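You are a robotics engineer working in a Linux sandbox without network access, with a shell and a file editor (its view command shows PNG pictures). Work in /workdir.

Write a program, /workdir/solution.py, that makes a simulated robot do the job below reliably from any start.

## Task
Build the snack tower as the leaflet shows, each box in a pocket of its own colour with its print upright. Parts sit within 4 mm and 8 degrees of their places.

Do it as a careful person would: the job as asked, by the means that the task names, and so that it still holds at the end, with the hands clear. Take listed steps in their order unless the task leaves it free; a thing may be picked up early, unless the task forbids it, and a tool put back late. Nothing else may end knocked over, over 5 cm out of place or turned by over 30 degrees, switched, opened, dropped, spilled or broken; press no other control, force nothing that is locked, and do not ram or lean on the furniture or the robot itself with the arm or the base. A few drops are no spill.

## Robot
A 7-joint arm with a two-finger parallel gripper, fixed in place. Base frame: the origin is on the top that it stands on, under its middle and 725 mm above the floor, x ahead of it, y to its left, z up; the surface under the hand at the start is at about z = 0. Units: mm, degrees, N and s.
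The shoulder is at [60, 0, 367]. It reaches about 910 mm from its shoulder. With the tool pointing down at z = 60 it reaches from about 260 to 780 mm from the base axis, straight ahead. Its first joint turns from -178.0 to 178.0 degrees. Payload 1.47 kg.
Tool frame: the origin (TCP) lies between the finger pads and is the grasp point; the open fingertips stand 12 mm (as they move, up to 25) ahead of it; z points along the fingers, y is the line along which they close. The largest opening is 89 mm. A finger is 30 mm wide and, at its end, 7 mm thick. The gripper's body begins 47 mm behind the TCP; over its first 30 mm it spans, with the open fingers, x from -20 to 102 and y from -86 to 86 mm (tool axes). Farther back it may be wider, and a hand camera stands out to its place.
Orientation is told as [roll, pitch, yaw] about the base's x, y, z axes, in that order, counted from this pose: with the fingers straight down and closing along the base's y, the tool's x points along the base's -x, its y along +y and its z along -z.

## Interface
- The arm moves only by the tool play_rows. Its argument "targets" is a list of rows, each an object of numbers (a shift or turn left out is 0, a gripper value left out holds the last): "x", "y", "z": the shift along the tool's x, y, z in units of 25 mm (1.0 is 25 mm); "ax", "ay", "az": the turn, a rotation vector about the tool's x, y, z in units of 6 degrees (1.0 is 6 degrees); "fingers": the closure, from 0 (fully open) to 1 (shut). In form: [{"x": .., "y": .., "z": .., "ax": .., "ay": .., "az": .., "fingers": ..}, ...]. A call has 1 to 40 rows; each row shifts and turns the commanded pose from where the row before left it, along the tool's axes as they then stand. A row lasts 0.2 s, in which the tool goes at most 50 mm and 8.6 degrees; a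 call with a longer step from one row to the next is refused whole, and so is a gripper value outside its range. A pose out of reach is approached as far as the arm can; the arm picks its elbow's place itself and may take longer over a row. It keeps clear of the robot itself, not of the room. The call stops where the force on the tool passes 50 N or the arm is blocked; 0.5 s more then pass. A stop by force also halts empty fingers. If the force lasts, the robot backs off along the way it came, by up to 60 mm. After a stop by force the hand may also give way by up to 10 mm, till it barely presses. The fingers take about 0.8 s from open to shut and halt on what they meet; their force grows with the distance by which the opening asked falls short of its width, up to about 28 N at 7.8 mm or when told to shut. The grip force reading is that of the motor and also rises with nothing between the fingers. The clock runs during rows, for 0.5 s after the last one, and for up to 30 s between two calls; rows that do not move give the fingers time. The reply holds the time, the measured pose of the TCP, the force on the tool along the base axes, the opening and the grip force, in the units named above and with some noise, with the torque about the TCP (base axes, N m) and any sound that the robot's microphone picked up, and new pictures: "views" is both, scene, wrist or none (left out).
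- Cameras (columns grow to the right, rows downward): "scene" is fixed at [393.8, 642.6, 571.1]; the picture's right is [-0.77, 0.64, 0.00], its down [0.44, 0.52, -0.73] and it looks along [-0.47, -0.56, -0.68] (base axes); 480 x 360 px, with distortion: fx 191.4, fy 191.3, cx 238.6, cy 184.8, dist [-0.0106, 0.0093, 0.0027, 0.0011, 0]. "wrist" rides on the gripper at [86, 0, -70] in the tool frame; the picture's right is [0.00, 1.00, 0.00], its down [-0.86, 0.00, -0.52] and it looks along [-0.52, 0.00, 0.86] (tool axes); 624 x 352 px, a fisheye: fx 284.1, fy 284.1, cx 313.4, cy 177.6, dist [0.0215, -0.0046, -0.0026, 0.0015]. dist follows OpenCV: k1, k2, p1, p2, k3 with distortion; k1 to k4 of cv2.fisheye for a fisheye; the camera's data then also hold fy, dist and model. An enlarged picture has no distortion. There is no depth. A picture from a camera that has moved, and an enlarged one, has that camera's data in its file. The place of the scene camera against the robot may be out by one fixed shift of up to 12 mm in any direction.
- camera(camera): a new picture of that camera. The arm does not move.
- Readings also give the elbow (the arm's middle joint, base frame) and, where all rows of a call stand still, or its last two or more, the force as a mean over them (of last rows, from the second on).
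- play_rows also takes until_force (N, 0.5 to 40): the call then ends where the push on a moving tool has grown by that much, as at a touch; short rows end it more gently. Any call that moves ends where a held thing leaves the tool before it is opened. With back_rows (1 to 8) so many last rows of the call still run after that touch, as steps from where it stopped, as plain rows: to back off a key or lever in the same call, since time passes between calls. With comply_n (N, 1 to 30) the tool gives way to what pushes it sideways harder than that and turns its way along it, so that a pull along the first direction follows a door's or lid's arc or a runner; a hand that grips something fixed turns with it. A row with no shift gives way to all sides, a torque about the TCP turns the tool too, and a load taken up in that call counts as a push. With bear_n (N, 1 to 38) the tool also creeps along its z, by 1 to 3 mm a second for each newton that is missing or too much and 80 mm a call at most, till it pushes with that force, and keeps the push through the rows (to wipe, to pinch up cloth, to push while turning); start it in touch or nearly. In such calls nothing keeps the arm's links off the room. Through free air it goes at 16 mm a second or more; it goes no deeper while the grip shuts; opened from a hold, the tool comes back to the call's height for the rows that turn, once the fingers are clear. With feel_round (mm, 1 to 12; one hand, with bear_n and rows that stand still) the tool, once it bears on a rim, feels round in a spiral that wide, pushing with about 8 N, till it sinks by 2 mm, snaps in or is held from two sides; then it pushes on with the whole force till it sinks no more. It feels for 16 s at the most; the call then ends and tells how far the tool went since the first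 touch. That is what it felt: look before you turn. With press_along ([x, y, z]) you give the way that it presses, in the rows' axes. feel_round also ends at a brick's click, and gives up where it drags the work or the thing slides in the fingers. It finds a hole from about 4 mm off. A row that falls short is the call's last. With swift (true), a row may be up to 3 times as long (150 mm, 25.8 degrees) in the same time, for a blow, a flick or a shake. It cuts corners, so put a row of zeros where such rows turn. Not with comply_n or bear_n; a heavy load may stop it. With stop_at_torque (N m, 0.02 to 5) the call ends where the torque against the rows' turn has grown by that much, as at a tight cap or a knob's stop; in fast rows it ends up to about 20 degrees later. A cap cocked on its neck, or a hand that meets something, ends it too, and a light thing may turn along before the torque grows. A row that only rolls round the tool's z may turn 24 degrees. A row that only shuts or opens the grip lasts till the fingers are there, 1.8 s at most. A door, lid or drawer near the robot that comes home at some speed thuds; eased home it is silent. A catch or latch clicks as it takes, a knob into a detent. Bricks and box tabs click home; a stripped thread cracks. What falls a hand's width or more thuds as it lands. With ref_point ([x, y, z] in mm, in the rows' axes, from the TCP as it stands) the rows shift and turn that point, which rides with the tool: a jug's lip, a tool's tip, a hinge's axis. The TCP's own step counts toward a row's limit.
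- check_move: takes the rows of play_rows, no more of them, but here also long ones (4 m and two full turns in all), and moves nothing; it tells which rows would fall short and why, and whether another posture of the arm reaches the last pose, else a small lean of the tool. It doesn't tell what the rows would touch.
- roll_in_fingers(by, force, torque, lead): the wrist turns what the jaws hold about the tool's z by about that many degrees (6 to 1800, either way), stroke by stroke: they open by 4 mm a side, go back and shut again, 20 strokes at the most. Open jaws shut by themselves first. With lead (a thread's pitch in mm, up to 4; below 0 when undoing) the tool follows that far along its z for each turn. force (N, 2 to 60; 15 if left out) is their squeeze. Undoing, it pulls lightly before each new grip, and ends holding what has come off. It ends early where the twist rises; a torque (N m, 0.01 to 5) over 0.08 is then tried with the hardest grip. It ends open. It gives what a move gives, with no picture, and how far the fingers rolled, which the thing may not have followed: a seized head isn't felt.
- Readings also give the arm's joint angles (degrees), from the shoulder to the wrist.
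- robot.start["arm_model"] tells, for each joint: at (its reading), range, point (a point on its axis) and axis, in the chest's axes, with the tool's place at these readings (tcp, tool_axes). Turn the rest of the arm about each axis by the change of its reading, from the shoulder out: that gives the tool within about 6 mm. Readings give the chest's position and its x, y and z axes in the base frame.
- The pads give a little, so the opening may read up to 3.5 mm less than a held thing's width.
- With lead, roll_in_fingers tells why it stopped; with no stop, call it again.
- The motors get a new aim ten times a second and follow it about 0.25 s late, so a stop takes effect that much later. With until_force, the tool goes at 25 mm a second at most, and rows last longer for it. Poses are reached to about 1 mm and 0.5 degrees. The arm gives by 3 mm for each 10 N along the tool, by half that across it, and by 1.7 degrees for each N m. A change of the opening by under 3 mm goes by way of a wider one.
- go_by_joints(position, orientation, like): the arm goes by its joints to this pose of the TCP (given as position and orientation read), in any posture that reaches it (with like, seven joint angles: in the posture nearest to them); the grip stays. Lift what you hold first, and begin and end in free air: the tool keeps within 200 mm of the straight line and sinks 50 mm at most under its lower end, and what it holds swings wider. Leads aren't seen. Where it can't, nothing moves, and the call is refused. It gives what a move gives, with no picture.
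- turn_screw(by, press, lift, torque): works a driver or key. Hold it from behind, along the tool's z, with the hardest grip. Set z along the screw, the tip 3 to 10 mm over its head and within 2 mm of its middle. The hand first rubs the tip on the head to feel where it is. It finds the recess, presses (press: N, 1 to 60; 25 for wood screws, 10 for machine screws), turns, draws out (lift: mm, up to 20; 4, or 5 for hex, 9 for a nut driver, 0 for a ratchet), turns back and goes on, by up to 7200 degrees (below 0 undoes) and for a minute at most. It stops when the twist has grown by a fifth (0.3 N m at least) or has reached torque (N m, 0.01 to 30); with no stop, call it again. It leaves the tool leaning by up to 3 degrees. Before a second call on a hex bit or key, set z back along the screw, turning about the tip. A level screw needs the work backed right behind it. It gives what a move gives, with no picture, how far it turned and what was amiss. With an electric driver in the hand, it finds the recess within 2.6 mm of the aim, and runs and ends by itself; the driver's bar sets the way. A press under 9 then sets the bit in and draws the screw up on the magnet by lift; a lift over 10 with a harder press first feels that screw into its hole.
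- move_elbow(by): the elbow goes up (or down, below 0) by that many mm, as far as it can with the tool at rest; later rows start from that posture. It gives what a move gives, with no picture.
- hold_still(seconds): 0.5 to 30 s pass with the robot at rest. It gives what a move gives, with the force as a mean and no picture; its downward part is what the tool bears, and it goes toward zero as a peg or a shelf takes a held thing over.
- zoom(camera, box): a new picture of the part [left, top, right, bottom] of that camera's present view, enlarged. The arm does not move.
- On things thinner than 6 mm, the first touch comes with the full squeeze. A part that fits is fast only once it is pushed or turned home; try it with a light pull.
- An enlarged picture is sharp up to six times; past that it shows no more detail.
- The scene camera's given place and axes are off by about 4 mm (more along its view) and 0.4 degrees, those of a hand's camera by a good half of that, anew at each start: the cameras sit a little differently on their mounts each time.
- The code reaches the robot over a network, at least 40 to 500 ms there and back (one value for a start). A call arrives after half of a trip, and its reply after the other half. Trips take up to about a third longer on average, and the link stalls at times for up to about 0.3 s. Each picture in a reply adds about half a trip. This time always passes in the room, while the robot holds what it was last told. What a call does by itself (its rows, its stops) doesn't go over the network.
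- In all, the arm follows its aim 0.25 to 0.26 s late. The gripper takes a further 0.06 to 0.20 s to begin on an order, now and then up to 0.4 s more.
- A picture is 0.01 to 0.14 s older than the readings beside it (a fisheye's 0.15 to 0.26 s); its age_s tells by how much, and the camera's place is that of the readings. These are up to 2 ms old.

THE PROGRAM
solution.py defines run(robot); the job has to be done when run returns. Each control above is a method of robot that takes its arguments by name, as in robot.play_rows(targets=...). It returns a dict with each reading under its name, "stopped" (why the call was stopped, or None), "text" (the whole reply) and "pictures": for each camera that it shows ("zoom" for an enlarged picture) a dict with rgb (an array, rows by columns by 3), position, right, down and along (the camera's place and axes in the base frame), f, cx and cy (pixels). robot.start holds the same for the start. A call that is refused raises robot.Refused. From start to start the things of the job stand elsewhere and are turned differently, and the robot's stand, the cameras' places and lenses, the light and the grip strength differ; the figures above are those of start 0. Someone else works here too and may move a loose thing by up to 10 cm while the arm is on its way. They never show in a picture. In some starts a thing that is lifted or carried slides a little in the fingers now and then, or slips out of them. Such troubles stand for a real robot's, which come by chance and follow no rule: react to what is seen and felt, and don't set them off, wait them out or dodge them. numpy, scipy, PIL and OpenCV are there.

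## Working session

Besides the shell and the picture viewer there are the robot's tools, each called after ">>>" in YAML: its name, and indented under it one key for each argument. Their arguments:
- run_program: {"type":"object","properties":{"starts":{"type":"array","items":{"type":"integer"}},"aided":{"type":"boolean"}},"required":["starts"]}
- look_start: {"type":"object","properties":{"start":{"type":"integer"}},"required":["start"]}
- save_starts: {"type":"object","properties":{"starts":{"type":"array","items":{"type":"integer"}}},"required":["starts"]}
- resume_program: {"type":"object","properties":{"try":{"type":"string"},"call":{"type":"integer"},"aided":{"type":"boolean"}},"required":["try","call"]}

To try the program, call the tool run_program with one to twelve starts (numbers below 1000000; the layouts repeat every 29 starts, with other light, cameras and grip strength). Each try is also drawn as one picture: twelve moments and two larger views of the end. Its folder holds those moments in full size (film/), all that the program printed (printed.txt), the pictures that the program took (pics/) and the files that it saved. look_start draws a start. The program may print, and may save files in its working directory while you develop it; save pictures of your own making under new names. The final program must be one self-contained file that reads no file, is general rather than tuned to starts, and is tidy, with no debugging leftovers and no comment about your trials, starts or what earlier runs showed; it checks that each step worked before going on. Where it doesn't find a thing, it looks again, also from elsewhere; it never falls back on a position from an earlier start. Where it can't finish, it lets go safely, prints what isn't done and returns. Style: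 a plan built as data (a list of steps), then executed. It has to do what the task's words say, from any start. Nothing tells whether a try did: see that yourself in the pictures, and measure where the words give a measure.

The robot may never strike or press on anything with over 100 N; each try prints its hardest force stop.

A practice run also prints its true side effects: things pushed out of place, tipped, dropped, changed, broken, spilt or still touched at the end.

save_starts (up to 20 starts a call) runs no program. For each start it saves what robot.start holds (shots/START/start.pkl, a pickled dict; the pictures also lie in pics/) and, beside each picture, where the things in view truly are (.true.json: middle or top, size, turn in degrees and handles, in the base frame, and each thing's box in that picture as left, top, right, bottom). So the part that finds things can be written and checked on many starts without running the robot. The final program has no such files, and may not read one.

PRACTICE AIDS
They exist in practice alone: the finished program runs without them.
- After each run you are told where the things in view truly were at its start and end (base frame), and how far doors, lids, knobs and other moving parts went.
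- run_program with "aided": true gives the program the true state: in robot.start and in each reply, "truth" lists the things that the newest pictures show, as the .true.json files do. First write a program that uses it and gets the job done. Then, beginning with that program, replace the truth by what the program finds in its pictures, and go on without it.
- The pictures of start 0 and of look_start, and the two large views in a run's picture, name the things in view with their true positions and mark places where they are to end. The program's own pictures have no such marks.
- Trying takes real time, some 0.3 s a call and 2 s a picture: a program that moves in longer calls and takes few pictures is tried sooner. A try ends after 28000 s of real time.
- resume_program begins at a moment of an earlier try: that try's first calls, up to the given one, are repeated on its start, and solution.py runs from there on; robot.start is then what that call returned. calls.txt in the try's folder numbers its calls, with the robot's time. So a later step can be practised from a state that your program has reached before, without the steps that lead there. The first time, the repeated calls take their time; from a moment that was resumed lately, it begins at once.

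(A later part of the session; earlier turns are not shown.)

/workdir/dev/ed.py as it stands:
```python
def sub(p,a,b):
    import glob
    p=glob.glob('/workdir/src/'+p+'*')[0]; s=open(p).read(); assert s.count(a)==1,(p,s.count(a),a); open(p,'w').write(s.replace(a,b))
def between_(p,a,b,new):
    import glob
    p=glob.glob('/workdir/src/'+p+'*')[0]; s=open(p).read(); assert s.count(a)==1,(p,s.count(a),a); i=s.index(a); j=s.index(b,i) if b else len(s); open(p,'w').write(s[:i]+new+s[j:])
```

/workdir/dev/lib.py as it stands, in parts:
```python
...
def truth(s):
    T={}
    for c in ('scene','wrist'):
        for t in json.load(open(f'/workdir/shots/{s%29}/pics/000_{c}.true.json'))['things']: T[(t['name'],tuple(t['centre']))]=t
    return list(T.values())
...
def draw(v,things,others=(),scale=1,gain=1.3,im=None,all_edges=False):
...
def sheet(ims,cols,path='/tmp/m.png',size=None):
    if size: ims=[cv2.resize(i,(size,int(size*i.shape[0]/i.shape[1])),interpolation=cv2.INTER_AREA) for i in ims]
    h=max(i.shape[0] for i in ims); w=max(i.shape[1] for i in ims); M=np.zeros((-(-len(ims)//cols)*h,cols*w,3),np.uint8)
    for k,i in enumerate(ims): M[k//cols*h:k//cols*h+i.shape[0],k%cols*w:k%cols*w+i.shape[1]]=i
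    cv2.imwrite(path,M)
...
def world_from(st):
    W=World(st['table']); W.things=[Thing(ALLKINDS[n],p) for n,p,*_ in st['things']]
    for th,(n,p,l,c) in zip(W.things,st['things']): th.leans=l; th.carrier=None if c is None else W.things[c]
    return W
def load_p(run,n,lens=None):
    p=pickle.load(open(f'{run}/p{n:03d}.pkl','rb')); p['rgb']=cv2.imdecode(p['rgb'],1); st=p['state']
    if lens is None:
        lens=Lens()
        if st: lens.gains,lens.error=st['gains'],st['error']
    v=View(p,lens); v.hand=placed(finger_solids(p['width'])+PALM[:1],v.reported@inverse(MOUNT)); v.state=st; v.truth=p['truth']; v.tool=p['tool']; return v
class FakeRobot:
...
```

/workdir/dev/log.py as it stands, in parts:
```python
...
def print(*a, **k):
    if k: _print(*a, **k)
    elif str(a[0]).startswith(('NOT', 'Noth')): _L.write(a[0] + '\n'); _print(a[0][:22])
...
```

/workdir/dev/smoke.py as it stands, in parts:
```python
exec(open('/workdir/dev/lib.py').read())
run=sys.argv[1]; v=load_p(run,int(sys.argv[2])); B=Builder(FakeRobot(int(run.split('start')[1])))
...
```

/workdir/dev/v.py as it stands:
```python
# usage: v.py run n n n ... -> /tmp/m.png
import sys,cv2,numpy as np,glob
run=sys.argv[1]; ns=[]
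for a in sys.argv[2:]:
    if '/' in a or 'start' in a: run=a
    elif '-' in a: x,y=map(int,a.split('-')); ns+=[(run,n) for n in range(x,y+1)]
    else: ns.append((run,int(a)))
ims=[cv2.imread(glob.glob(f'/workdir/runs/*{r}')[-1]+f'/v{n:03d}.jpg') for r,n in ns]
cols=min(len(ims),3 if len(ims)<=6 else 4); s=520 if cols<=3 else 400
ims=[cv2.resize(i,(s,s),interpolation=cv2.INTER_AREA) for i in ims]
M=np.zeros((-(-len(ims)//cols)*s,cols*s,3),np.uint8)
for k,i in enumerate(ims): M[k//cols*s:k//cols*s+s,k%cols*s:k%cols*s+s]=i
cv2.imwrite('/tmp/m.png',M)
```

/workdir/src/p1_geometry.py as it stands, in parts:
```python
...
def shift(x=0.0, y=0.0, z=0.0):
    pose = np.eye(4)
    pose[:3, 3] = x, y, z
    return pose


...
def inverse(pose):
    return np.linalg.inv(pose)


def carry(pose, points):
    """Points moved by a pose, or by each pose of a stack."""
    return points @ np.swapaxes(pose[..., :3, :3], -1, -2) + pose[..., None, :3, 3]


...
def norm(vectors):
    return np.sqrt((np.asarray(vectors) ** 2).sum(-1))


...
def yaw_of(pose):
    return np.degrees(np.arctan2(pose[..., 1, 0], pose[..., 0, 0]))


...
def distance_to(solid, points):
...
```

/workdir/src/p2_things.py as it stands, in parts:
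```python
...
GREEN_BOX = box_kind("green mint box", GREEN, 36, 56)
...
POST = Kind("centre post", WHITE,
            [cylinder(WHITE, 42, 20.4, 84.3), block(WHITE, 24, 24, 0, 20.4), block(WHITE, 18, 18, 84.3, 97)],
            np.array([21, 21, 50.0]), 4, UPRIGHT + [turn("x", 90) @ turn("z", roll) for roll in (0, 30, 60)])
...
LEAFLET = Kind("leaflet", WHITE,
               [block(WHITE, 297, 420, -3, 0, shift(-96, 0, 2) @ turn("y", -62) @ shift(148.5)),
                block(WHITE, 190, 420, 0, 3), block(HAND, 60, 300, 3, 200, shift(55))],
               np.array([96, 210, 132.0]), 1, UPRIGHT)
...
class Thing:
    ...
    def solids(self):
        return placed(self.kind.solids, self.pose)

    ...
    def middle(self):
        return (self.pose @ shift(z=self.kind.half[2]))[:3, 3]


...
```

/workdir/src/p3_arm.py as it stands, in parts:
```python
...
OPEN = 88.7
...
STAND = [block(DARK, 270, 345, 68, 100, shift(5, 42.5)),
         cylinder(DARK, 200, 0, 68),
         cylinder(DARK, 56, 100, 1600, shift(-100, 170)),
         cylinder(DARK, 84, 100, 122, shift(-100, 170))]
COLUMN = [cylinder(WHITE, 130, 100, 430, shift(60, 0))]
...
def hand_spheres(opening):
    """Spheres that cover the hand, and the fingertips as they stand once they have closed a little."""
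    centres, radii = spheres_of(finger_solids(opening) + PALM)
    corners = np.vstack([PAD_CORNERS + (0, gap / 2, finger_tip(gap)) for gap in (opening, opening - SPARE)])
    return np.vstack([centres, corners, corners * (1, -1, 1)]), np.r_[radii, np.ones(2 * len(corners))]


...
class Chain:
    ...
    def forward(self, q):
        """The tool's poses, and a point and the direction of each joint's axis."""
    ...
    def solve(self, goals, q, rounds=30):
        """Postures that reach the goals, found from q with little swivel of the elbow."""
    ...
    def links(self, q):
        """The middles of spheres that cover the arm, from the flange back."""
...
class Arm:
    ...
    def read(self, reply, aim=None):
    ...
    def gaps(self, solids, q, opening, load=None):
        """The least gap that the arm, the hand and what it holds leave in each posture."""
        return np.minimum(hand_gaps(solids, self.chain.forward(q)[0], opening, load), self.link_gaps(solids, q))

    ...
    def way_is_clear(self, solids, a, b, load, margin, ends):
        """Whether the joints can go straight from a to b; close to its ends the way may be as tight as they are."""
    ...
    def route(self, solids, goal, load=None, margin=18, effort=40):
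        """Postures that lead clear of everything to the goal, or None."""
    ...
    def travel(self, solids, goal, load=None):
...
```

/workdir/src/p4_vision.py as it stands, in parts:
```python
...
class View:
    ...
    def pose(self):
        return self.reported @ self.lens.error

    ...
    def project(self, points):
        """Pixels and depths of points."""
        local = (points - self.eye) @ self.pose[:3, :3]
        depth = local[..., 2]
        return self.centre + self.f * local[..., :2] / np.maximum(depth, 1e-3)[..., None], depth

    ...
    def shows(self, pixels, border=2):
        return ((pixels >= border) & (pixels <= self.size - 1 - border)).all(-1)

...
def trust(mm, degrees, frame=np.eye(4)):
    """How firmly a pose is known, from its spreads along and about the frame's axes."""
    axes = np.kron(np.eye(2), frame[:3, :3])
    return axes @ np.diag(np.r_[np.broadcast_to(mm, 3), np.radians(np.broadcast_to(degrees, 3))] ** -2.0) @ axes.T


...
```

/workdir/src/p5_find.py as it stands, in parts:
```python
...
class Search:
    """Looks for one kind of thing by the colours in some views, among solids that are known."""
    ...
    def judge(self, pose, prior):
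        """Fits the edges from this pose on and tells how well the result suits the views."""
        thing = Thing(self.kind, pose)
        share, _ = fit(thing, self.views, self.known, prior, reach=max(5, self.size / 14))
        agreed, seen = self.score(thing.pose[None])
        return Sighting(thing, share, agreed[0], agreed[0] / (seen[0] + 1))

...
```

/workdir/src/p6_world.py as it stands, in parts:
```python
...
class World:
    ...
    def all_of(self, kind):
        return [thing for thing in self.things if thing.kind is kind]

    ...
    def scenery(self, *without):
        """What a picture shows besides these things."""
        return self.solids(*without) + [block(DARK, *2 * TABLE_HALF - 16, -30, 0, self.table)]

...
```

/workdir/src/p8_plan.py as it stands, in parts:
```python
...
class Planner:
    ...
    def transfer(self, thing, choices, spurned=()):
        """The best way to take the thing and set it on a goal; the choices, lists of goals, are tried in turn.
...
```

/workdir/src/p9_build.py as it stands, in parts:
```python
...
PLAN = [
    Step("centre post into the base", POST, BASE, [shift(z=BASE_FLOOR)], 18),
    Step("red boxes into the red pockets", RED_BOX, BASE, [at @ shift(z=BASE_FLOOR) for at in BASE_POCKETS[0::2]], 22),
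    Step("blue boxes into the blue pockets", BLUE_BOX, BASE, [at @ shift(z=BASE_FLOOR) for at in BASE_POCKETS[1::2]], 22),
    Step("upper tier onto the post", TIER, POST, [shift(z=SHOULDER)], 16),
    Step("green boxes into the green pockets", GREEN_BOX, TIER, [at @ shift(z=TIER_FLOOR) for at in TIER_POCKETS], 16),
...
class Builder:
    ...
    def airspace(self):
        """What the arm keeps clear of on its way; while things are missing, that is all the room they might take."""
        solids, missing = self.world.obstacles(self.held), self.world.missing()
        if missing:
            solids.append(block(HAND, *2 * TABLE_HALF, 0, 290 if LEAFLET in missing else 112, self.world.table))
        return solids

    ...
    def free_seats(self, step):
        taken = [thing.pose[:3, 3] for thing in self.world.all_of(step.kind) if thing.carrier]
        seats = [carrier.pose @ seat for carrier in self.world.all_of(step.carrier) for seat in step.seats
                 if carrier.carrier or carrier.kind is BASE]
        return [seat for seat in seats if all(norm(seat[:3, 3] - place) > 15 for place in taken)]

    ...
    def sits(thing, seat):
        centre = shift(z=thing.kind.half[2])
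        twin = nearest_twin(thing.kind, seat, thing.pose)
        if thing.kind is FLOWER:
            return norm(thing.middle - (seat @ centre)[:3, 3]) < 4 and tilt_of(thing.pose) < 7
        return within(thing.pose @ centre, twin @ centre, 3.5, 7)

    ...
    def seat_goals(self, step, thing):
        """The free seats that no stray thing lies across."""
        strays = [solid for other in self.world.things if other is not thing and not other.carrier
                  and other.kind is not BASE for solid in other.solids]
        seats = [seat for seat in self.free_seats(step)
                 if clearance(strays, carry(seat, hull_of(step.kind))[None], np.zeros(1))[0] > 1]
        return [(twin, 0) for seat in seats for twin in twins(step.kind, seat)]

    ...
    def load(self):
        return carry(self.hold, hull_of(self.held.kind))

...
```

```bash
cd /workdir && grep -a 'PLAN\|TROUBLE\|FEEL' runs/011_start18/log.txt | cut -c1-130 | sed -n 10,22p; python3 dev/v.py 011_start15 180 181 011_start18 72 73 78 82
```

```text
[377s v46] PLAN blue w[452.0, 283.0, 40.0]t0 cost 0.6 w18 lean 15/15 to [348.0, 129.0, 12.0] t0 0.2s
[418s v51] PLAN blue w[171.0, 195.0, 40.0]t0 cost 3.8 w18 lean 30/30 to [251.0, 123.0, 12.0] t0 0.2s
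[455s v56] PLAN blue w[445.0, 150.0, 40.0]t0 cost 1.9 w18 lean 15/15 to [257.0, 28.0, 12.0] t0 0.2s
[501s v62] PLAN upper [248.0, -412.0, 36.0]t5L cost 0.4 w40 lean 18/15 to [302.0, 78.0, 96.0] t0 0.2s
[542s v67] PLAN green [455.0, -15.0, 28.0]t0 cost 0.5 w18 lean 0/0 to [353.0, 82.0, 104.0] t0 0.2s
[575s v72] PLAN green [186.0, -58.0, 28.0]t0 cost 4.0 w18 lean 45/45 to [252.0, 75.0, 104.0] t0 0.9s
[592s v73] TROUBLE the green mint box was touched too early
[615s v77] PLAN green [185.0, -58.0, 28.0]t0 cost 21.3 w18 lean 45/45 to [466.0, -244.0, 18.0] t90 4.1s
[632s v78] TROUBLE the green mint box was touched too early
[655s v82] PLAN none green [185.0, -58.0, 28.0]t0 3.6s
[655s v82] TROUBLE the green mint box can't be taken
[664s v83] PLAN green [346.0, -172.0, 36.0]t0 cost 0.8 w18 lean 15/15 to [305.0, 27.0, 104.0] t0 0.3s
[702s v88] PLAN green [303.0, -274.0, 36.0]t0 cost 0.7 w18 lean 0/0 to [299.0, 130.0, 104.0] t0 0.2s
```

View /tmp/m.png

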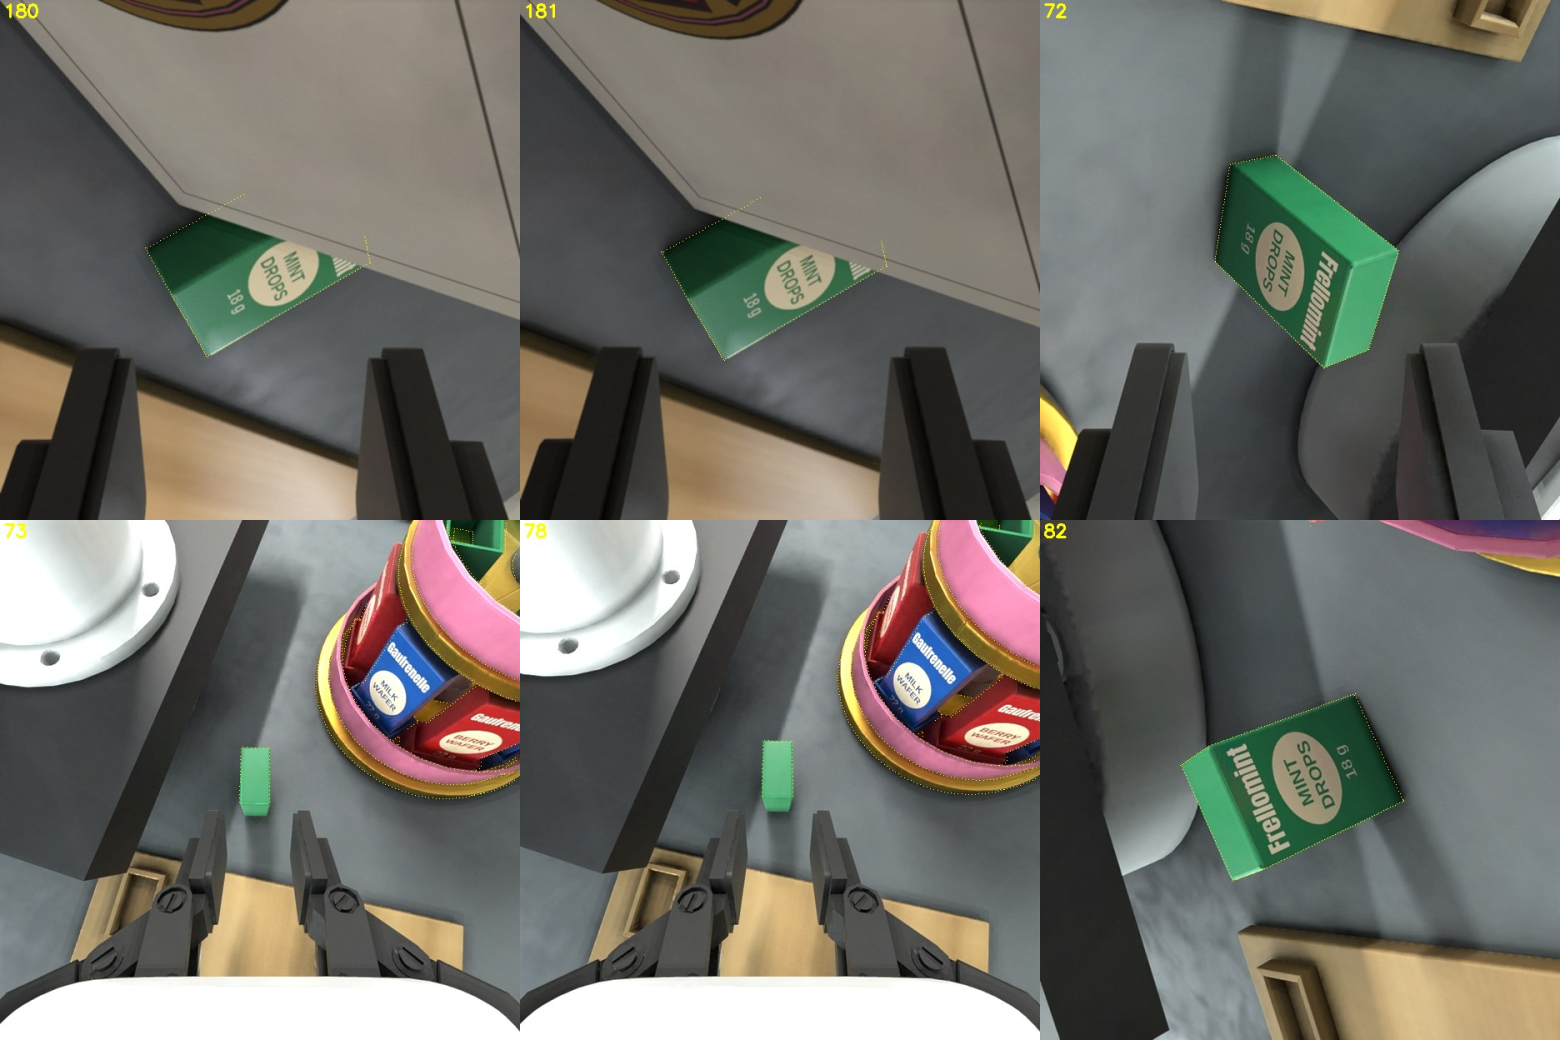

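```bash
cd /workdir && grep -a 'discover' runs/011_start15/log.txt | head -20 | cut -c1-130; cat > /tmp/a.py <<'E'
exec(open('/workdir/dev/lib.py').read())
run='/workdir/runs/011_start15'; v=load_p(run,181); W=world_from(v.state)
L=W.all_of(LEAFLET)[0]; print(L.pose[:3,3],yaw_of(L.pose),'table',W.table[:3,3],yaw_of(W.table))
for g in W.all_of(GREEN_BOX): print(g.middle, (inverse(L.pose)@g.pose), carry(inverse(L.pose),g.middle[None]))
print([ (t['name'],t['centre']) for t in truth(15)])
ims=[]
for n in list(range(1,16))+list(range(176,210)):
    u=load_p(run,n,v.lens); px,d=u.project(np.array([648,494,9.]))
    if d>0 and u.shows(px,40) and (n<16 or n in(179,184)):
        im=draw(u,[L]+W.all_of(GREEN_BOX),scale=2); x,y=(px*2).astype(int); r=int(2*130*u.f/d); r=min(r,400)
        im=cv2.copyMakeBorder(im,r,r,r,r,0)[y:y+2*r,x:x+2*r]; im=cv2.resize(im,(400,400)); cv2.putText(im,str(n),(4,20),0,.7,(0,255,255),2); ims.append(im)
sheet(ims[:12],4)
E
OMP_NUM_THREADS=1 python3 /tmp/a.py
```

```text
[41s v10] discover leaflet leafle[418.0, 595.0, 132.0]t0 [0.36, 306140.75, 0.67] 1.4s
[41s v10] discover tower base tower [415.0, 350.0, 19.0]t0 [0.4, 23165.18, 0.42] 1.6s
[56s v14] discover upper tier upper [804.0, 411.0, 35.0]t0L [0.74, 17637.8, 0.51] 2.0s
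[56s v14] discover wafer board wafer [104.0, 297.0, 10.0]t0 [0.72, 320555.68, 0.94] 3.3s
[56s v14] discover mint board mint b[760.0, 317.0, 10.0]t0 [0.8, 247286.1, 0.89] 2.7s
[56s v14] discover red wafer box red wa[264.0, 280.0, 40.0]t0 [0.88, 11995.48, 0.82] 4.6s
[56s v14] discover red wafer box red wa[526.0, 134.0, 40.0]t0 [0.86, 5911.81, 0.87] 4.4s
[56s v14] discover red wafer box red wa[27.0, 554.0, 40.0]t0 [0.83, 4823.74, 0.72] 3.7s
[56s v14] discover red wafer box red wa[-116.0, 264.0, 40.0]t0 [0.92, 3459.74, 0.8] 3.9s
[56s v14] discover blue wafer box blue w[138.0, 536.0, 40.0]t0 [0.92, 7554.3, 0.94] 3.8s
[56s v14] discover blue wafer box blue w[272.0, 423.0, 40.0]t0 [0.98, 9560.36, 0.99] 3.9s
[56s v14] discover blue wafer box blue w[155.0, 476.0, 40.0]t0 [0.95, 6825.7, 0.95] 3.9s
[56s v14] discover blue wafer box blue w[287.0, 314.0, 16.0]t96L [0.87, 14808.53, 0.91] 4.4s
[56s v14] discover green mint box green [496.0, 208.0, 28.0]t0 [0.86, 5738.11, 0.8] 3.7s
[56s v14] discover green mint box green [500.0, 64.0, 28.0]t0 [0.77, 5411.64, 0.78] 3.3s
[56s v14] discover green mint box green [737.0, 128.0, 28.0]t0 [0.92, 4578.11, 0.76] 3.1s
[56s v14] discover green mint box green [648.0, 492.0, 9.0]t90 [0.63, 5218.38, 0.91] 3.2s
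[56s v14] discover flower topper flower[655.0, 299.0, 43.0]t0 [0.79, 7664.07, 0.55] 4.9s
[56s v14] discover centre post FAIL centre[-137.0, 355.0, 21.0]t90 [0.15, 7235.78, 0.83] 6.9s
[108s v21] discover centre post FAIL centre[240.0, -56.0, 21.0]t90 [0.03, 2256.31, 0.49] 4.8s
[418.44 595.27   0.02] 90.50422088936504 table [430. 290.   0.] 90.0
[407.22 402.51 132.24] [[  -0.11   -0.99   -0.   -192.7 ]
 [   0.99   -0.11   -0.     12.98]
 [   0.     -0.      1.    104.13]
 [   0.      0.      0.      1.  ]] [[-192.71   12.92  132.13]]
[463.61 358.21 132.13] [[  -0.99    0.11   -0.   -237.5 ]
 [  -0.11   -0.99   -0.    -43.02]
 [  -0.     -0.      1.    104.  ]
 [   0.      0.      0.      1.  ]] [[-237.51  -43.07  132.  ]]
[419.27 300.88 132.23] [[   0.11    0.99   -0.   -294.44]
 [  -0.99    0.11   -0.      1.83]
 [  -0.      0.      1.    104.07]
 [   0.      0.      0.      1.  ]] [[-294.45    1.77  132.07]]
[647.58 493.8    8.98] [[   0.24   -0.      0.97 -130.69]
 [   0.97    0.     -0.24 -221.6 ]
 [   0.      1.      0.      8.91]
 [   0.      0.      0.      1.  ]] [[-103.49 -228.24    8.92]]
[('tower base', [417.0, 348.0, 19.0]), ('centre post', [-104.0, 357.0, 50.0]), ('red wafer box', [264.0, 281.0, 40.0]), ('blue wafer box', [138.0, 537.0, 40.0]), ('red wafer box', [28.0, 555.0, 40.0]), ('blue wafer box', [273.0, 424.0, 40.0]), ('red wafer box', [527.0, 135.0, 40.0]), ('blue wafer box', [156.0, 478.0, 40.0]), ('red wafer box', [-116.0, 265.0, 40.0]), ('blue wafer box', [287.0, 315.0, 16.0]), ('green mint box', [500.0, 64.0, 28.0]), ('green mint box', [497.0, 208.0, 28.0]), ('green mint box', [737.0, 129.0, 28.0]), ('green mint box', [650.0, 494.0, 9.0]), ('upper tier', [804.0, 411.0, 37.0]), ('flower topper', [655.0, 299.0, 43.0])]
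```

View /tmp/m.png

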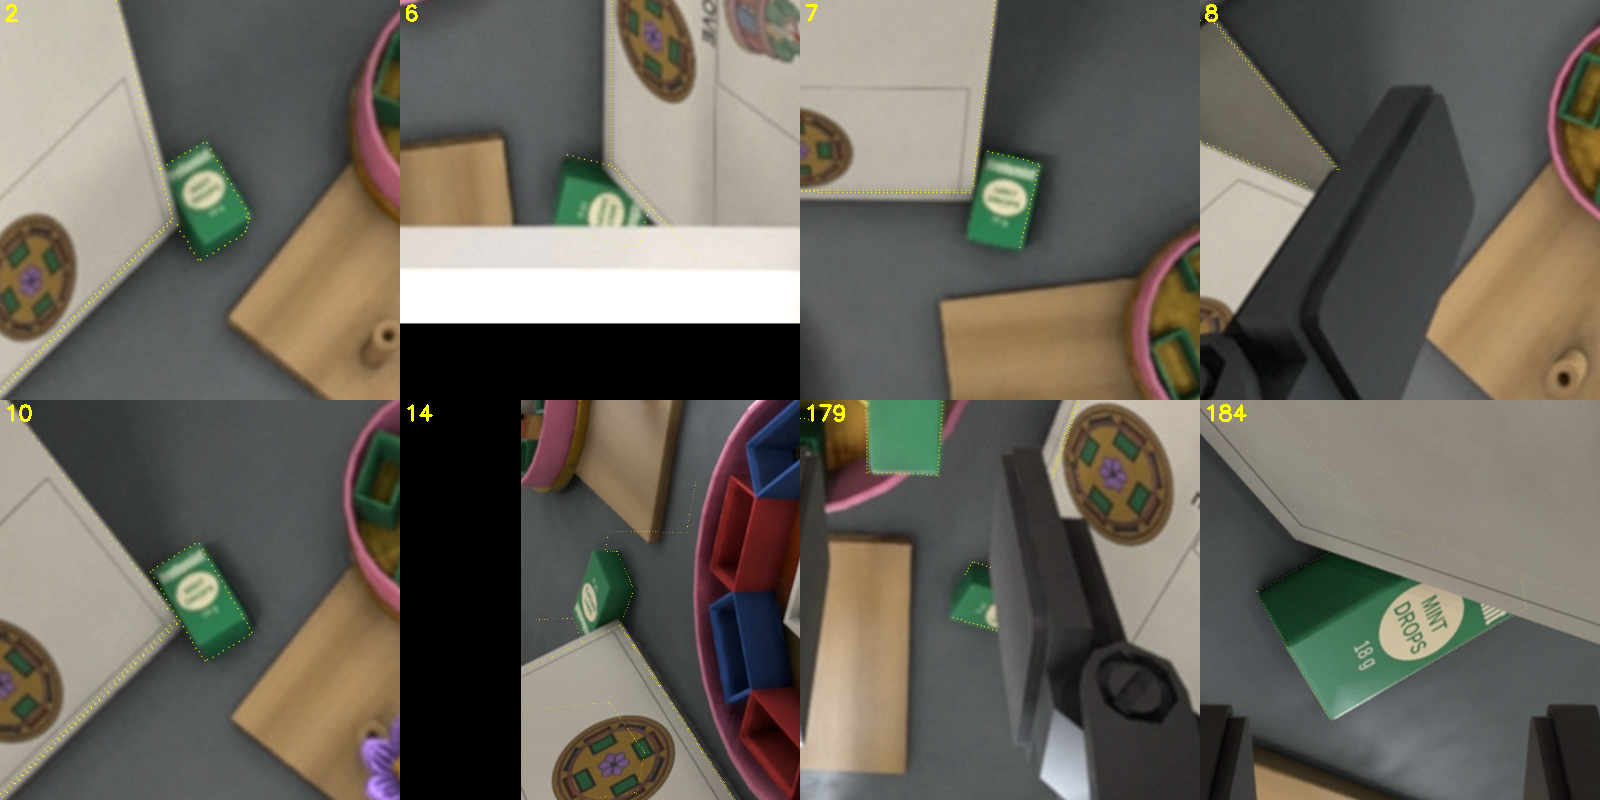

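```bash
cd /workdir && cat > /tmp/a.py <<'E'
exec(open('/workdir/dev/lib.py').read())
run='/workdir/runs/011_start18'; v=load_p(run,73); W=world_from(v.state); B=Builder(FakeRobot(18))
g=[t for t in W.all_of(GREEN_BOX) if t.middle[0]<200][0]; print(g.middle,yaw_of(g.pose))
print(v.tool, v.width)
ch=B.arm.chain; q=v.state['q']
for d in range(0,110,10):
    T=v.tool@shift(z=d); qq,ok=ch.solve(T[None],q[None])
    c,r=hand_spheres(32.0); C=carry(T,c); L=ch.links(qq)[0]
    out=[]
    for name,S in (('stand',STAND),('col',COLUMN),('things',W.solids(g))):
        D=np.array([distance_to(s,C)-r for s in S]); i,j=np.unravel_index(D.argmin(),D.shape)
        DL=np.array([distance_to(s,L)-ch.LINK_RADII for s in S]); 
        out.append(f"{name} {D.min():.0f}@{c[j].round()} link {DL.min():.0f}#{np.unravel_index(DL.argmin(),DL.shape)[1]}")
    print(d,T[:3,3].round(),out)
print(np.degrees(q))
E
OMP_NUM_THREADS=1 python3 /tmp/a.py; grep -n -a ' 5[789][0-9]\.[0-9] s' runs/011_start18/calls.txt; ls runs/011_start18/ | grep -v '^[pv][0-9]'; ls runs/011_start18/film
```

```text
[185.97 -58.46  27.98] 107.0234313306306
328:328 571.3 s play_rows
329:329 571.9 s zoom
330:330 573.9 s go_by_joints
331:331 575.0 s go_by_joints
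332:332 575.7 s zoom
333:333 579.2 s play_rows
334:334 584.6 s go_by_joints
335:335 585.3 s zoom
336:336 586.4 s play_rows
337:337 587.3 s play_rows
338:338 588.2 s play_rows
339:339 590.7 s play_rows
340:340 591.8 s play_rows
341:341 593.2 s play_rows
342:342 595.0 s go_by_joints
343:343 597.2 s go_by_joints
344:344 597.9 s zoom
calls.txt
end.pkl
film
film.png
log.txt
pics
printed.txt
solution.py
00_0s.png
01_25s.png
02_63s.png
03_114s.png
04_164s.png
05_231s.png
06_289s.png
07_412s.png
08_509s.png
09_632s.png
10_876s.png
11_944s.pngTraceback (most recent call last):
  File "/tmp/a.py", line 4, in <module>
    print(v.tool, v.width)
                  ^^^^^^^
AttributeError: 'View' object has no attribute 'width'
```

```bash
cd /workdir && sed -i 's/print(v.tool, v.width)/print(v.tool)/' /tmp/a.py && OMP_NUM_THREADS=1 python3 /tmp/a.py; grep -a -A6 '^\[575s v72\] PLAN' runs/011_start18/log.txt | cut -c1-200
```

```text
[185.97 -58.46  27.98] 107.0234313306306
[[  -0.21    0.96   -0.2   201.7 ]
 [   0.68    0.29    0.68 -108.7 ]
 [   0.7     0.     -0.71   95.3 ]
 [   0.      0.      0.      1.  ]]
0 [ 202. -109.   95.] ['stand 26@[  0. -41. -40.] link 136#0', 'col 79@[ 14. -22.  24.] link -66#11', 'things 34@[ -14.   -4. -126.] link 76#0']
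10 [ 200. -102.   88.] ['stand 18@[  0. -41. -40.] link 127#0', 'col 75@[ 14. -22.  24.] link -67#11', 'things 27@[ -14.   -4. -126.] link 67#0']
20 [198. -95.  81.] ['stand 12@[  0. -41. -40.] link 118#0', 'col 72@[ 14. -22.  24.] link -68#11', 'things 20@[ -14.   -4. -126.] link 59#0']
30 [196. -88.  74.] ['stand 8@[  0. -41. -40.] link 109#0', 'col 67@[ 90.  -2. -78.] link -68#11', 'things 15@[ -14.   -4. -126.] link 50#0']
40 [194. -82.  67.] ['stand 6@[  0. -41. -40.] link 100#0', 'col 61@[ 90.  -2. -78.] link -69#11', 'things 11@[ -14.   -4. -126.] link 43#0']
50 [192. -75.  60.] ['stand 4@[  0. -41. -40.] link 91#0', 'col 56@[ 90.  -2. -78.] link -70#11', 'things 9@[ -14.   -4. -126.] link 35#0']
60 [190. -68.  53.] ['stand 2@[  0. -41. -40.] link 82#0', 'col 52@[ 90.  -2. -78.] link -72#11', 'things 8@[ -14.   -4. -126.] link 28#0']
70 [188. -61.  46.] ['stand -0@[  0. -41. -40.] link 73#0', 'col 47@[ 90.  -2. -78.] link -73#11', 'things 9@[ -14.   -4. -126.] link 22#0']
80 [186. -55.  39.] ['stand -2@[  0. -41. -40.] link 65#0', 'col 42@[ 90.  -2. -78.] link -75#11', 'things 12@[ -14.   -4. -126.] link 17#0']
90 [184. -48.  31.] ['stand -2@[  0. -41. -44.] link 57#0', 'col 38@[ 90.  -2. -78.] link -77#11', 'things 16@[ -14.   -4. -126.] link 13#0']
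100 [182. -41.  24.] ['stand 0@[  0. -41. -44.] link 49#0', 'col 34@[ 90.  -2. -78.] link -79#11', 'things 22@[ -14.   -4. -126.] link 10#0']
[ -87.    17.1   31.2  151.9    6.1   56.3 -165.9]
[575s v72] PLAN green [186.0, -58.0, 28.0]t0 cost 4.0 w18 lean 45/45 to [252.0, 75.0, 104.0] t0 0.9s
[585s v73]   track green [183.0, -58.0, 28.0]t0 True [1.0, 45.0] moved [2.7, 0.5]  ERR[-0.7, -0.3, -0.0] tilt0.0/0 yaw0.5
[592s v73] forget green [183.0, -58.0, 28.0]t0
[592s v73] TROUBLE the green mint box was touched too early
[606s v76] discover green mint box green [185.0, -58.0, 28.0]t0 [0.91, 3274.87, 0.74] 1.0s
[615s v77]   track green [185.0, -58.0, 28.0]t0 True [1.0, 110.0] moved [0.1, 0.5]  ERR[0.7, -0.2, 0.0] tilt0.0/0 yaw0.9
[615s v77]   print 0.383
```

View /workdir/runs/011_start18/film/09_632s.png

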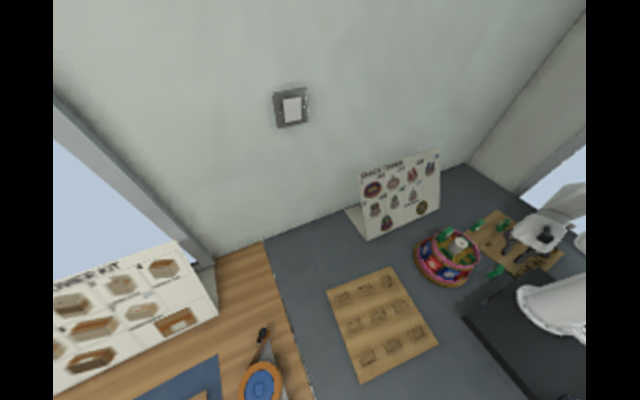

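```bash
cd /workdir && cat > /tmp/a.py <<'E'
exec(open('/workdir/dev/lib.py').read())
run='/workdir/runs/011_start11'; v=load_p(run,41); W=world_from(v.state); B=Builder(FakeRobot(11)); B.world=W; B.planner=P=Planner(B.arm,W)
B.arm.q=v.state['q']; print(np.degrees(B.arm.q), np.degrees(B.arm.chain.low))
th=W.all_of(POST)[0]; m=P.transfer(th,[B.seat_goals(PLAN[0],th)])
print(np.degrees(m.to_take),np.degrees(m.to_set)); S=B.airspace(); print(len(S))
print(B.arm.chain.forward(np.array([B.arm.q,m.to_take]))[1][:,[3,5]])
for n in (10,100,1000):
    q=B.arm.q+np.random.normal(0,.5,(n,7)); t=time.time(); g=B.arm.gaps(S,q,OPEN); print(n,time.time()-t,(g>18).mean())
print(B.arm.gaps(S,np.array([B.arm.q,m.to_take,m.to_set]),56.0))
E
OMP_NUM_THREADS=1 python3 /tmp/a.py
```

```text
[  99.7   61.7    4.5   81.4   30.6  107.4 -120. ] [-175. -116. -175.   -3. -175.  -95. -175.]
[171.17  14.79   0.48 145.78 -52.26  55.17 -21.72] [43.31 49.82  0.02 79.77 17.13 92.51 18.92]
65
[[[   8.27  278.12  459.81]
  [ -62.02  537.09  233.36]]

 [[ -64.2    18.85  636.93]
  [-249.29   45.43  339.75]]]
10 0.0062580108642578125 0.5
100 0.011816263198852539 0.18
1000 0.07868385314941406 0.214
[34.2  22.21 40.  ]
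```

```bash
cd /workdir && cat > /tmp/e.py <<'E'
exec(open('/workdir/dev/ed.py').read())
between_('p3','    def way_is_clear(','    def travel(','''    def route(self, solids, goal, load=None, margin=18, rounds=30):
        """Postures that lead clear of everything to the goal, or None. Clear ways grow from both ends till two meet."""
        ends, random = np.array([self.q, goal]), np.random.default_rng(0)
        tight = self.gaps(solids, ends, self.opening, load) - 2

        def clear_share(starts, stops):
            """How much of each straight way is clear; close to the ends it may be as tight as they are."""
            shares = np.linspace(0, 1, 4 + int(np.abs(stops - starts).max() / 0.05))
            q = (starts[:, None] + shares[:, None] * (stops - starts)[:, None]).reshape(-1, 7)
            needed = np.minimum(margin, (tight + 40 * np.abs(q[:, None] - ends).max(2)).min(1))
            clear = (self.gaps(solids, q, self.opening, load) >= needed).reshape(len(starts), -1)
            return shares[np.maximum(clear.cumprod(1).sum(1) - 1, 0)]

        def shortened(way):
            if len(way) < 3:
                return list(way[1:])
            clear = clear_share(np.tile(way[0], (len(way) - 2, 1)), np.array(way[2:])) == 1
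            hop = 2 + np.flatnonzero(clear)[-1] if clear.any() else 1
            return [way[hop]] + shortened(way[hop:])

        lifts = np.array([shift(x, y, z) for z in (60, 130, 220) for x, y in ((0, 0), (-60, 0), (0, 60), (0, -60))])
        trees, tried = [[[q]] for q in ends], set()
        for age in range(rounds):
            tips = [np.array([way[-1] for way in tree]) for tree in trees]
            lengths = [np.array([norm(np.diff(way, axis=0)).sum() for way in tree]) for tree in trees]
            costs = norm(tips[0][:, None] - tips[1]) + (lengths[0][:, None] + lengths[1]) / max(age, 1)
            pairs = [pair for pair in zip(*np.unravel_index(np.argsort(costs, None)[:600], costs.shape)) if pair not in tried][:16]
            tried.update(pairs)
            for i, j in pairs:
                if clear_share(tips[0][[i]], tips[1][[j]])[0] == 1:
                    return shortened(trees[0][i] + trees[1][j][::-1])
            for tree, own in zip(trees, tips):
                aims = ends[0] + random.uniform(0, 1, (24, 1)) * (ends[1] - ends[0]) + random.normal(0, 0.3 + 0.04 * age, (24, 7))
                if age == 0:
                    aims[:len(lifts)] = self.chain.solve(lifts @ self.chain.forward(own)[0], np.tile(own, (len(lifts), 1)))[0]
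                nearest = norm(aims[:, None] - own).argmin(1)
                moves = np.clip(aims, self.chain.low + 0.1, self.chain.high - 0.1) - own[nearest]
                moves /= np.maximum(1, np.abs(moves).max(1, keepdims=True))
                shares = clear_share(own[nearest], own[nearest] + moves)
                tree += [tree[k] + [own[k] + share * move] for k, move, share in zip(nearest, moves, shares) if share > 0.15]
        return None

''')
E
python3 /tmp/e.py; cat > /tmp/a.py <<'E'
exec(open('/workdir/dev/lib.py').read())
for r,n in ((11,41),(9,17)):
    run=f'/workdir/runs/011_start{r}'; v=load_p(run,n); W=world_from(v.state); B=Builder(FakeRobot(r)); B.world=W; B.planner=P=Planner(B.arm,W)
    B.arm.q=v.state['q']
    th=W.all_of(POST)[0]; m=P.transfer(th,[B.seat_goals(PLAN[0],th)]); B.arm.opening=56.
    t=time.time(); R=B.arm.route(B.airspace(),m.to_take); print(time.time()-t); print(np.degrees([B.arm.q]+R) if R else None)
    B.held=th; B.hold=inverse(m.grasp); B.arm.opening=42.
    T=shift(z=50)@th.pose@m.grasp; B.arm.q=B.arm.chain.solve(T[None],m.to_take[None])[0][0]
    t=time.time(); R=B.arm.route(B.airspace(),m.to_set,B.load()); print(time.time()-t); print(np.degrees([B.arm.q]+R) if R else None)
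E
OMP_NUM_THREADS=1 python3 /tmp/a.py
```

```text
2.4984116554260254
[[  99.7    61.7     4.5    81.4    30.6   107.4  -120.  ]
 [ 110.37  -68.25  -42.77   81.06  -12.41   97.66  -88.14]
 [ 123.76  -79.75  -13.99   48.49   15.32   88.8   -30.84]
 [ 119.96  -22.46   32.09   68.39   27.75   74.76  -35.59]
 [ 171.17   14.79    0.48  145.78  -52.26   55.17  -21.72]]
5.259904623031616
[[ 165.55   10.17    0.29  149.08  -56.07   54.28  -24.51]
 [  86.35  -95.79   67.92   81.52  -84.96   57.01   18.81]
 [  60.65   -7.52 -107.36   49.    -12.71   85.84   12.94]
 [  43.31   49.82    0.02   79.77   17.13   92.51   18.92]]
0.009645938873291016
[[ 15.2   26.4    0.2  117.7  -31.2   52.8    1.4 ]
 [  9.25  30.41   0.03 120.58 -33.35  47.07  21.83]]
1.8739628791809082
[[   6.73   28.33   -0.05  123.13  -34.84   45.96   20.73]
 [   9.18    1.72    0.1   134.84  -27.82   59.53   12.68]
 [ -95.44   23.31   34.42  132.69    7.77   33.12  -48.57]
 [-146.93   48.97   91.71  132.91    3.35   52.34  -66.41]
 [-157.25   80.87   59.24  150.72    5.47   14.98 -123.07]]
```

```bash
cd /workdir && grep -a -B6 -A4 "blue wafer box isn't" runs/011_start25/log.txt | cut -c1-170; grep -a -B4 "no clear way" runs/011_start10/log.txt | cut -c1-170;  grep -ah 'lower short' runs/011_start*/log.txt | awk '{print $5}' | awk '{b=($1<1.5)?"ok":($1<10)?"mid":"rim"; c[b]++} END{for(k in c)print k,c[k]}'; grep -a -B4 'FEEL' runs/011_start{0,13,15,18}/log.txt | grep -a 'hold\|tower\|lower' | cut -c14-170 | head -40
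```

```text
[471s v65]   print 0.159
[473s v66]   track blue w[537.0, -39.0, 9.0]t90 True [0.87, 62.0] moved [0.3, 0.0]  ERR[0.3, -0.0, 0.0] tilt90.0/90 yaw-0.5
[473s v66]   print 0.165
[473s v66] PLAN blue w[537.0, -39.0, 9.0]t90 cost 9.6 w40 lean 45/45 to [538.0, -39.0, 0.0] t0 0.2s
[479s v67]   track blue w[537.0, -39.0, 9.0]t90 False [0.05, 70.0] moved [0.0, 0.0]  ERR[-52.7, 27.0, 0.0] tilt90.0/90 yaw0.5
[479s v67] forget blue w[537.0, -39.0, 9.0]t90
[479s v67] TROUBLE the blue wafer box isn't where it was
[493s v70] discover blue wafer box blue w[590.0, -65.0, 9.0]t90 [0.85, 6153.39, 0.98] 1.3s
[498s v71]   track blue w[590.0, -66.0, 9.0]t90 True [1.0, 76.0] moved [0.1, 0.0]  ERR[0.3, 0.1, -0.0] tilt90.0/90 yaw0.6
[498s v71]   print 0.338
[500s v72]   track blue w[590.0, -66.0, 9.0]t90 True [1.0, 76.0] moved [0.1, 0.1]  ERR[0.3, 0.3, -0.0] tilt90.0/90 yaw0.7
[247s v37]   track red wa[178.0, 503.0, 9.0]t90 True [0.99, 76.0] moved [0.1, 0.0]  ERR[0.5, 0.7, -0.0] tilt90.0/90 yaw0.2
[247s v37]   print 0.224
[247s v37] PLAN red wa[178.0, 503.0, 9.0]t90 cost 6.5 w40 lean 0/90 to [354.0, 15.0, 12.0] t0 0.1s
[252s v38]   track red wa[177.0, 503.0, 9.0]t90 True [0.95, 96.0] moved [0.6, 0.0]  ERR[0.1, 1.1, -0.0] tilt90.0/90 yaw0.2
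[261s v38] TROUBLE no clear way
rim 19
mid 185
ok 117
t0/log.txt-[180s v28]   track tower [321.0, -197.0, 19.0]t0 True [0.95, 296.0] moved [0.4, 0.0]  ERR[0.1, 0.4, 0.1] tilt0.0/0 yaw0.2
t0/log.txt-[184s v29]   hold [1.0, 41.0] d [-0.3, 0.4, -0.5] [0.0, 0.0, 0.5] w 17.3  ERR[-0.2, 0.1, 0.0] tilt0.2/0 yaw-0.2
t0/log.txt-[184s v29]   track tower [321.0, -197.0, 19.0]t0 True [0.95, 262.0] moved [0.3, 0.0]  ERR[-0.2, 0.3, 0.1] tilt0.1/0 yaw0.3
t0/log.txt-[190s v29]   lower short 20.3 off [0.7, 0.4] F [-0.3, -0.2, -0.4]
t0/log.txt-[275s v39]   track tower [322.0, -197.0, 19.0]t0 True [0.95, 101.0] moved [1.0, 0.0]  ERR[-0.1, -0.0, 0.1] tilt0.1/0 yaw0.1
t0/log.txt-[278s v40]   hold [1.0, 44.0] d [-0.9, 0.2, 1.4] [0.3, -0.2, 0.2] w 17.6  ERR[-0.6, -0.0, 0.5] tilt0.3/2 yaw-0.2
t0/log.txt-[278s v40]   track tower [322.0, -197.0, 19.0]t0 True [0.89, 98.0] moved [0.1, 0.1]  ERR[-0.1, 0.1, 0.1] tilt0.1/0 yaw0.0
t0/log.txt-[284s v40]   lower short 19.1 off [0.3, -0.4] F [0.1, -0.1, 0.2]
t0/log.txt-[331s v44]   track tower [322.0, -197.0, 19.0]t0 True [0.95, 298.0] moved [0.5, 0.3]  ERR[-0.5, -0.2, 0.1] tilt0.1/0 yaw0.4
t0/log.txt-[336s v45]   hold [1.0, 45.0] d [0.1, -0.5, 0.4] [0.1, 0.5, -1.5] w 17.5  ERR[-1.0, -0.0, 0.7] tilt0.6/0 yaw1.6
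t0/log.txt-[336s v45]   track tower [322.0, -197.0, 19.0]t0 True [0.98, 247.0] moved [0.2, 0.0]  ERR[-0.3, -0.2, 0.1] tilt0.1/0 yaw0.4
t0/log.txt-[342s v45]   lower short 20.5 off [-0.6, -0.9] F [-0.2, 0.6, -0.3]
t0/log.txt-[916s v127]   track tower [323.0, -192.0, 19.0]t0 None [0.0, 0.0] moved [0.0, 0.0]  ERR[0.4, 0.6, 0.2] tilt0.1/0 yaw-0.5
t0/log.txt-[920s v127]   lower short 29.7 off [0.2, 0.4] F [-0.4, 0.4, 1.0]
t0/log.txt-[941s v129]   hold [0.92, 139.0] d [0.0, 0.1, 0.1] [0.7, 0.2, 0.8] w 56.4  ERR[-1.7, -0.8, -0.3] tilt1.3/6 yaw0.3
t0/log.txt-[941s v129]   track tower [323.0, -192.0, 19.0]t0 None [0.0, 0.0] moved [0.0, 0.0]  ERR[-0.6, 0.6, 0.2] tilt0.1/0 yaw-0.5
t0/log.txt-[946s v129]   lower short 29.5 off [0.9, 0.2] F [-0.1, -0.1, 1.0]
t0/log.txt-[965s v130]   hold [0.94, 140.0] d [0.2, -0.4, 0.4] [-0.3, 0.2, -0.1] w 56.4  ERR[-1.6, -1.8, -0.1] tilt0.2/7 yaw0.0
t0/log.txt-[965s v130]   track tower [323.0, -192.0, 19.0]t0 None [0.0, 0.0] moved [0.0, 0.0]  ERR[-0.6, 0.6, 0.2] tilt0.1/0 yaw-0.5
t0/log.txt-[969s v130]   lower short 29.2 off [0.7, -0.0] F [0.0, -0.2, 1.8]
t13/log.txt-[138s v20]   hold [0.39, 64.0] d [0.1, 0.6, -0.4] [-0.4, 0.0, -0.3] w 42.2  ERR[-0.7, 0.1, -0.8] tilt0.3/1 yaw2.0
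t13/log.txt-[138s v20]   track tower [321.0, -317.0, 19.0]t0 True [0.98, 195.0] moved [0.2, 0.1]  ERR[-0.3, -1.0, -0.1] tilt0.1/0 yaw0.5
t13/log.txt-[145s v20]   lower short 13.5 off [-0.6, 0.1] F [0.9, 0.0, 0.4]
t13/log.txt-[229s v29]   track tower [321.0, -317.0, 19.0]t0 True [0.93, 269.0] moved [0.2, 0.1]  ERR[-0.2, 0.3, 0.0] tilt0.1/0 yaw0.4
t13/log.txt-[232s v30]   hold [1.0, 36.0] d [0.1, -0.2, 0.1] [-0.0, 0.1, -0.4] w 17.8  ERR[0.2, -0.1, -0.7] tilt0.3/0 yaw0.9
t13/log.txt-[232s v30]   track tower [321.0, -317.0, 19.0]t0 True [0.94, 237.0] moved [0.4, 0.0]  ERR[-0.1, -0.1, 0.0] tilt0.1/0 yaw0.4
t13/log.txt-[239s v30]   lower short 19.6 off [0.4, -0.5] F [-0.1, 0.0, -0.8]
t13/log.txt-[1176s v139]   hold [0.93, 113.0] d [0.1, -0.2, -0.7] [-0.1, 0.1, -0.2] w 50.8  ERR[-0.2, -0.3, 0.4] tilt0.2/0 yaw1.2
t13/log.txt-[1176s v139]   track tower [323.0, -315.0, 19.0]t0 True [0.89, 130.0] moved [0.3, 0.3]  ERR[-0.1, -0.3, 0.2] tilt0.1/0 yaw0.5
t13/log.txt-[1183s v139]   lower short 28.8 off [0.1, 0.7] F [0.5, -0.2, 1.0]
t15/log.txt-[250s v38]   track tower [417.0, 349.0, 19.0]t0 True [0.93, 285.0] moved [1.3, 0.0]  ERR[-0.1, 0.8, 0.2] tilt0.1/0 yaw-0.3
t15/log.txt-[254s v39]   hold [0.51, 79.0] d [-0.2, -0.2, 0.5] [0.3, 0.2, 0.6] w 41.5  ERR[-0.0, 0.4, -1.5] tilt0.2/0 yaw-1.0
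t15/log.txt-[254s v39]   track tower [417.0, 349.0, 19.0]t0 True [0.91, 297.0] moved [0.3, 0.1]  ERR[-0.5, 0.8, 0.2] tilt0.2/0 yaw-0.2
t15/log.txt-[261s v39]   lower short 11.2 off [-0.0, 0.3] F [-0.9, -0.4, 0.8]
t15/log.txt-[302s v43]   track tower [418.0, 347.0, 19.0]t0 True [0.96, 329.0] moved [2.6, 0.0]  ERR[-0.7, -1.1, 0.2] tilt0.1/0 yaw-0.2
t15/log.txt-[305s v44]   hold [0.48, 80.0] d [0.0, -0.4, 0.2] [-0.1, 0.3, -0.3] w 41.4  ERR[-1.8, -0.1, -0.2] tilt0.3/0 yaw36.2
t15/log.txt-[305s v44]   track tower [418.0, 347.0, 19.0]t0 True [0.94, 329.0] moved [0.1, 0.0]  ERR[-0.7, -1.1, 0.2] tilt0.1/0 yaw-0.2
t15/log.txt-[311s v44]   lower short 18.1 off [-0.8, 0.6] F [-1.0, 0.2, -0.1]
t15/log.txt-[503s v64]   track tower [419.0, 347.0, 19.0]t0 True [0.93, 292.0] moved [1.0, 0.0]  ERR[0.0, -1.4, 0.2] tilt0.1/0 yaw-0.3
t15/log.txt-[506s v65]   hold [0.88, 60.0] d [0.4, -0.2, -0.2] [0.5, 0.3, 1.1] w 17.6  ERR[-1.7, -1.6, -0.4] tilt0.7/1 yaw-1.3
```

```bash
cd /workdir && cat > /tmp/a.py <<'E'
exec(open('/workdir/dev/lib.py').read())
ims=[]
for r,ns,k in ((15,(86,87,88),2),(9,(27,28,29),0),(9,range(30,37),0),(0,(50,51,52),2)):
    run=f'/workdir/runs/011_start{r}'; v=load_p(run,ns[-1]); W=world_from(v.state); B=Builder(FakeRobot(r)); B.world=W
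    V=[load_p(run,n,v.lens) for n in ns]; step=PLAN[k]
    for seat in B.free_seats(step):
        S=Search(step.kind,V,W.scenery()); s=S.judge(seat,trust(2,3)); print(r,seat[:3,3],np.round(s[1:],2),S.least_area.round(),B.sits(s.thing,seat))
    if len(ns)==3: ims+=[draw(u,W.things) for u in V]
sheet(ims,3,size=500)
E
OMP_NUM_THREADS=1 python3 /tmp/a.py
```

```text
15 [369.52 392.52  12.36] [  0.9  543.92   0.31] 1072.0 True
15 [378.04 296.45  12.41] [    0.34 -1586.97    -1.  ] 1072.0 False
15 [474.11 304.97  12.1 ] [    0.3  -1297.25    -1.  ] 1072.0 False
15 [465.59 401.05  12.05] [    0.19 -1045.12    -1.  ] 1072.0 True
9 [ 358.94 -273.09   12.06] [    0.77 -1060.35    -0.23] 1581.0 False
9 [ 358.94 -273.09   12.06] [   0.78 1779.68    0.6 ] 1581.0 False
0 [ 345.73 -133.31   12.16] [    0.56 -1829.66    -0.83] 1072.0 True
0 [ 257.9  -173.15   12.05] [   0.   -266.51   -1.  ] 1072.0 True
0 [ 297.74 -260.99   12.05] [  0.   -95.77  -0.34] 1072.0 True
0 [ 385.57 -221.15   12.17] [   1.   -438.9    -0.35] 1072.0 True
```

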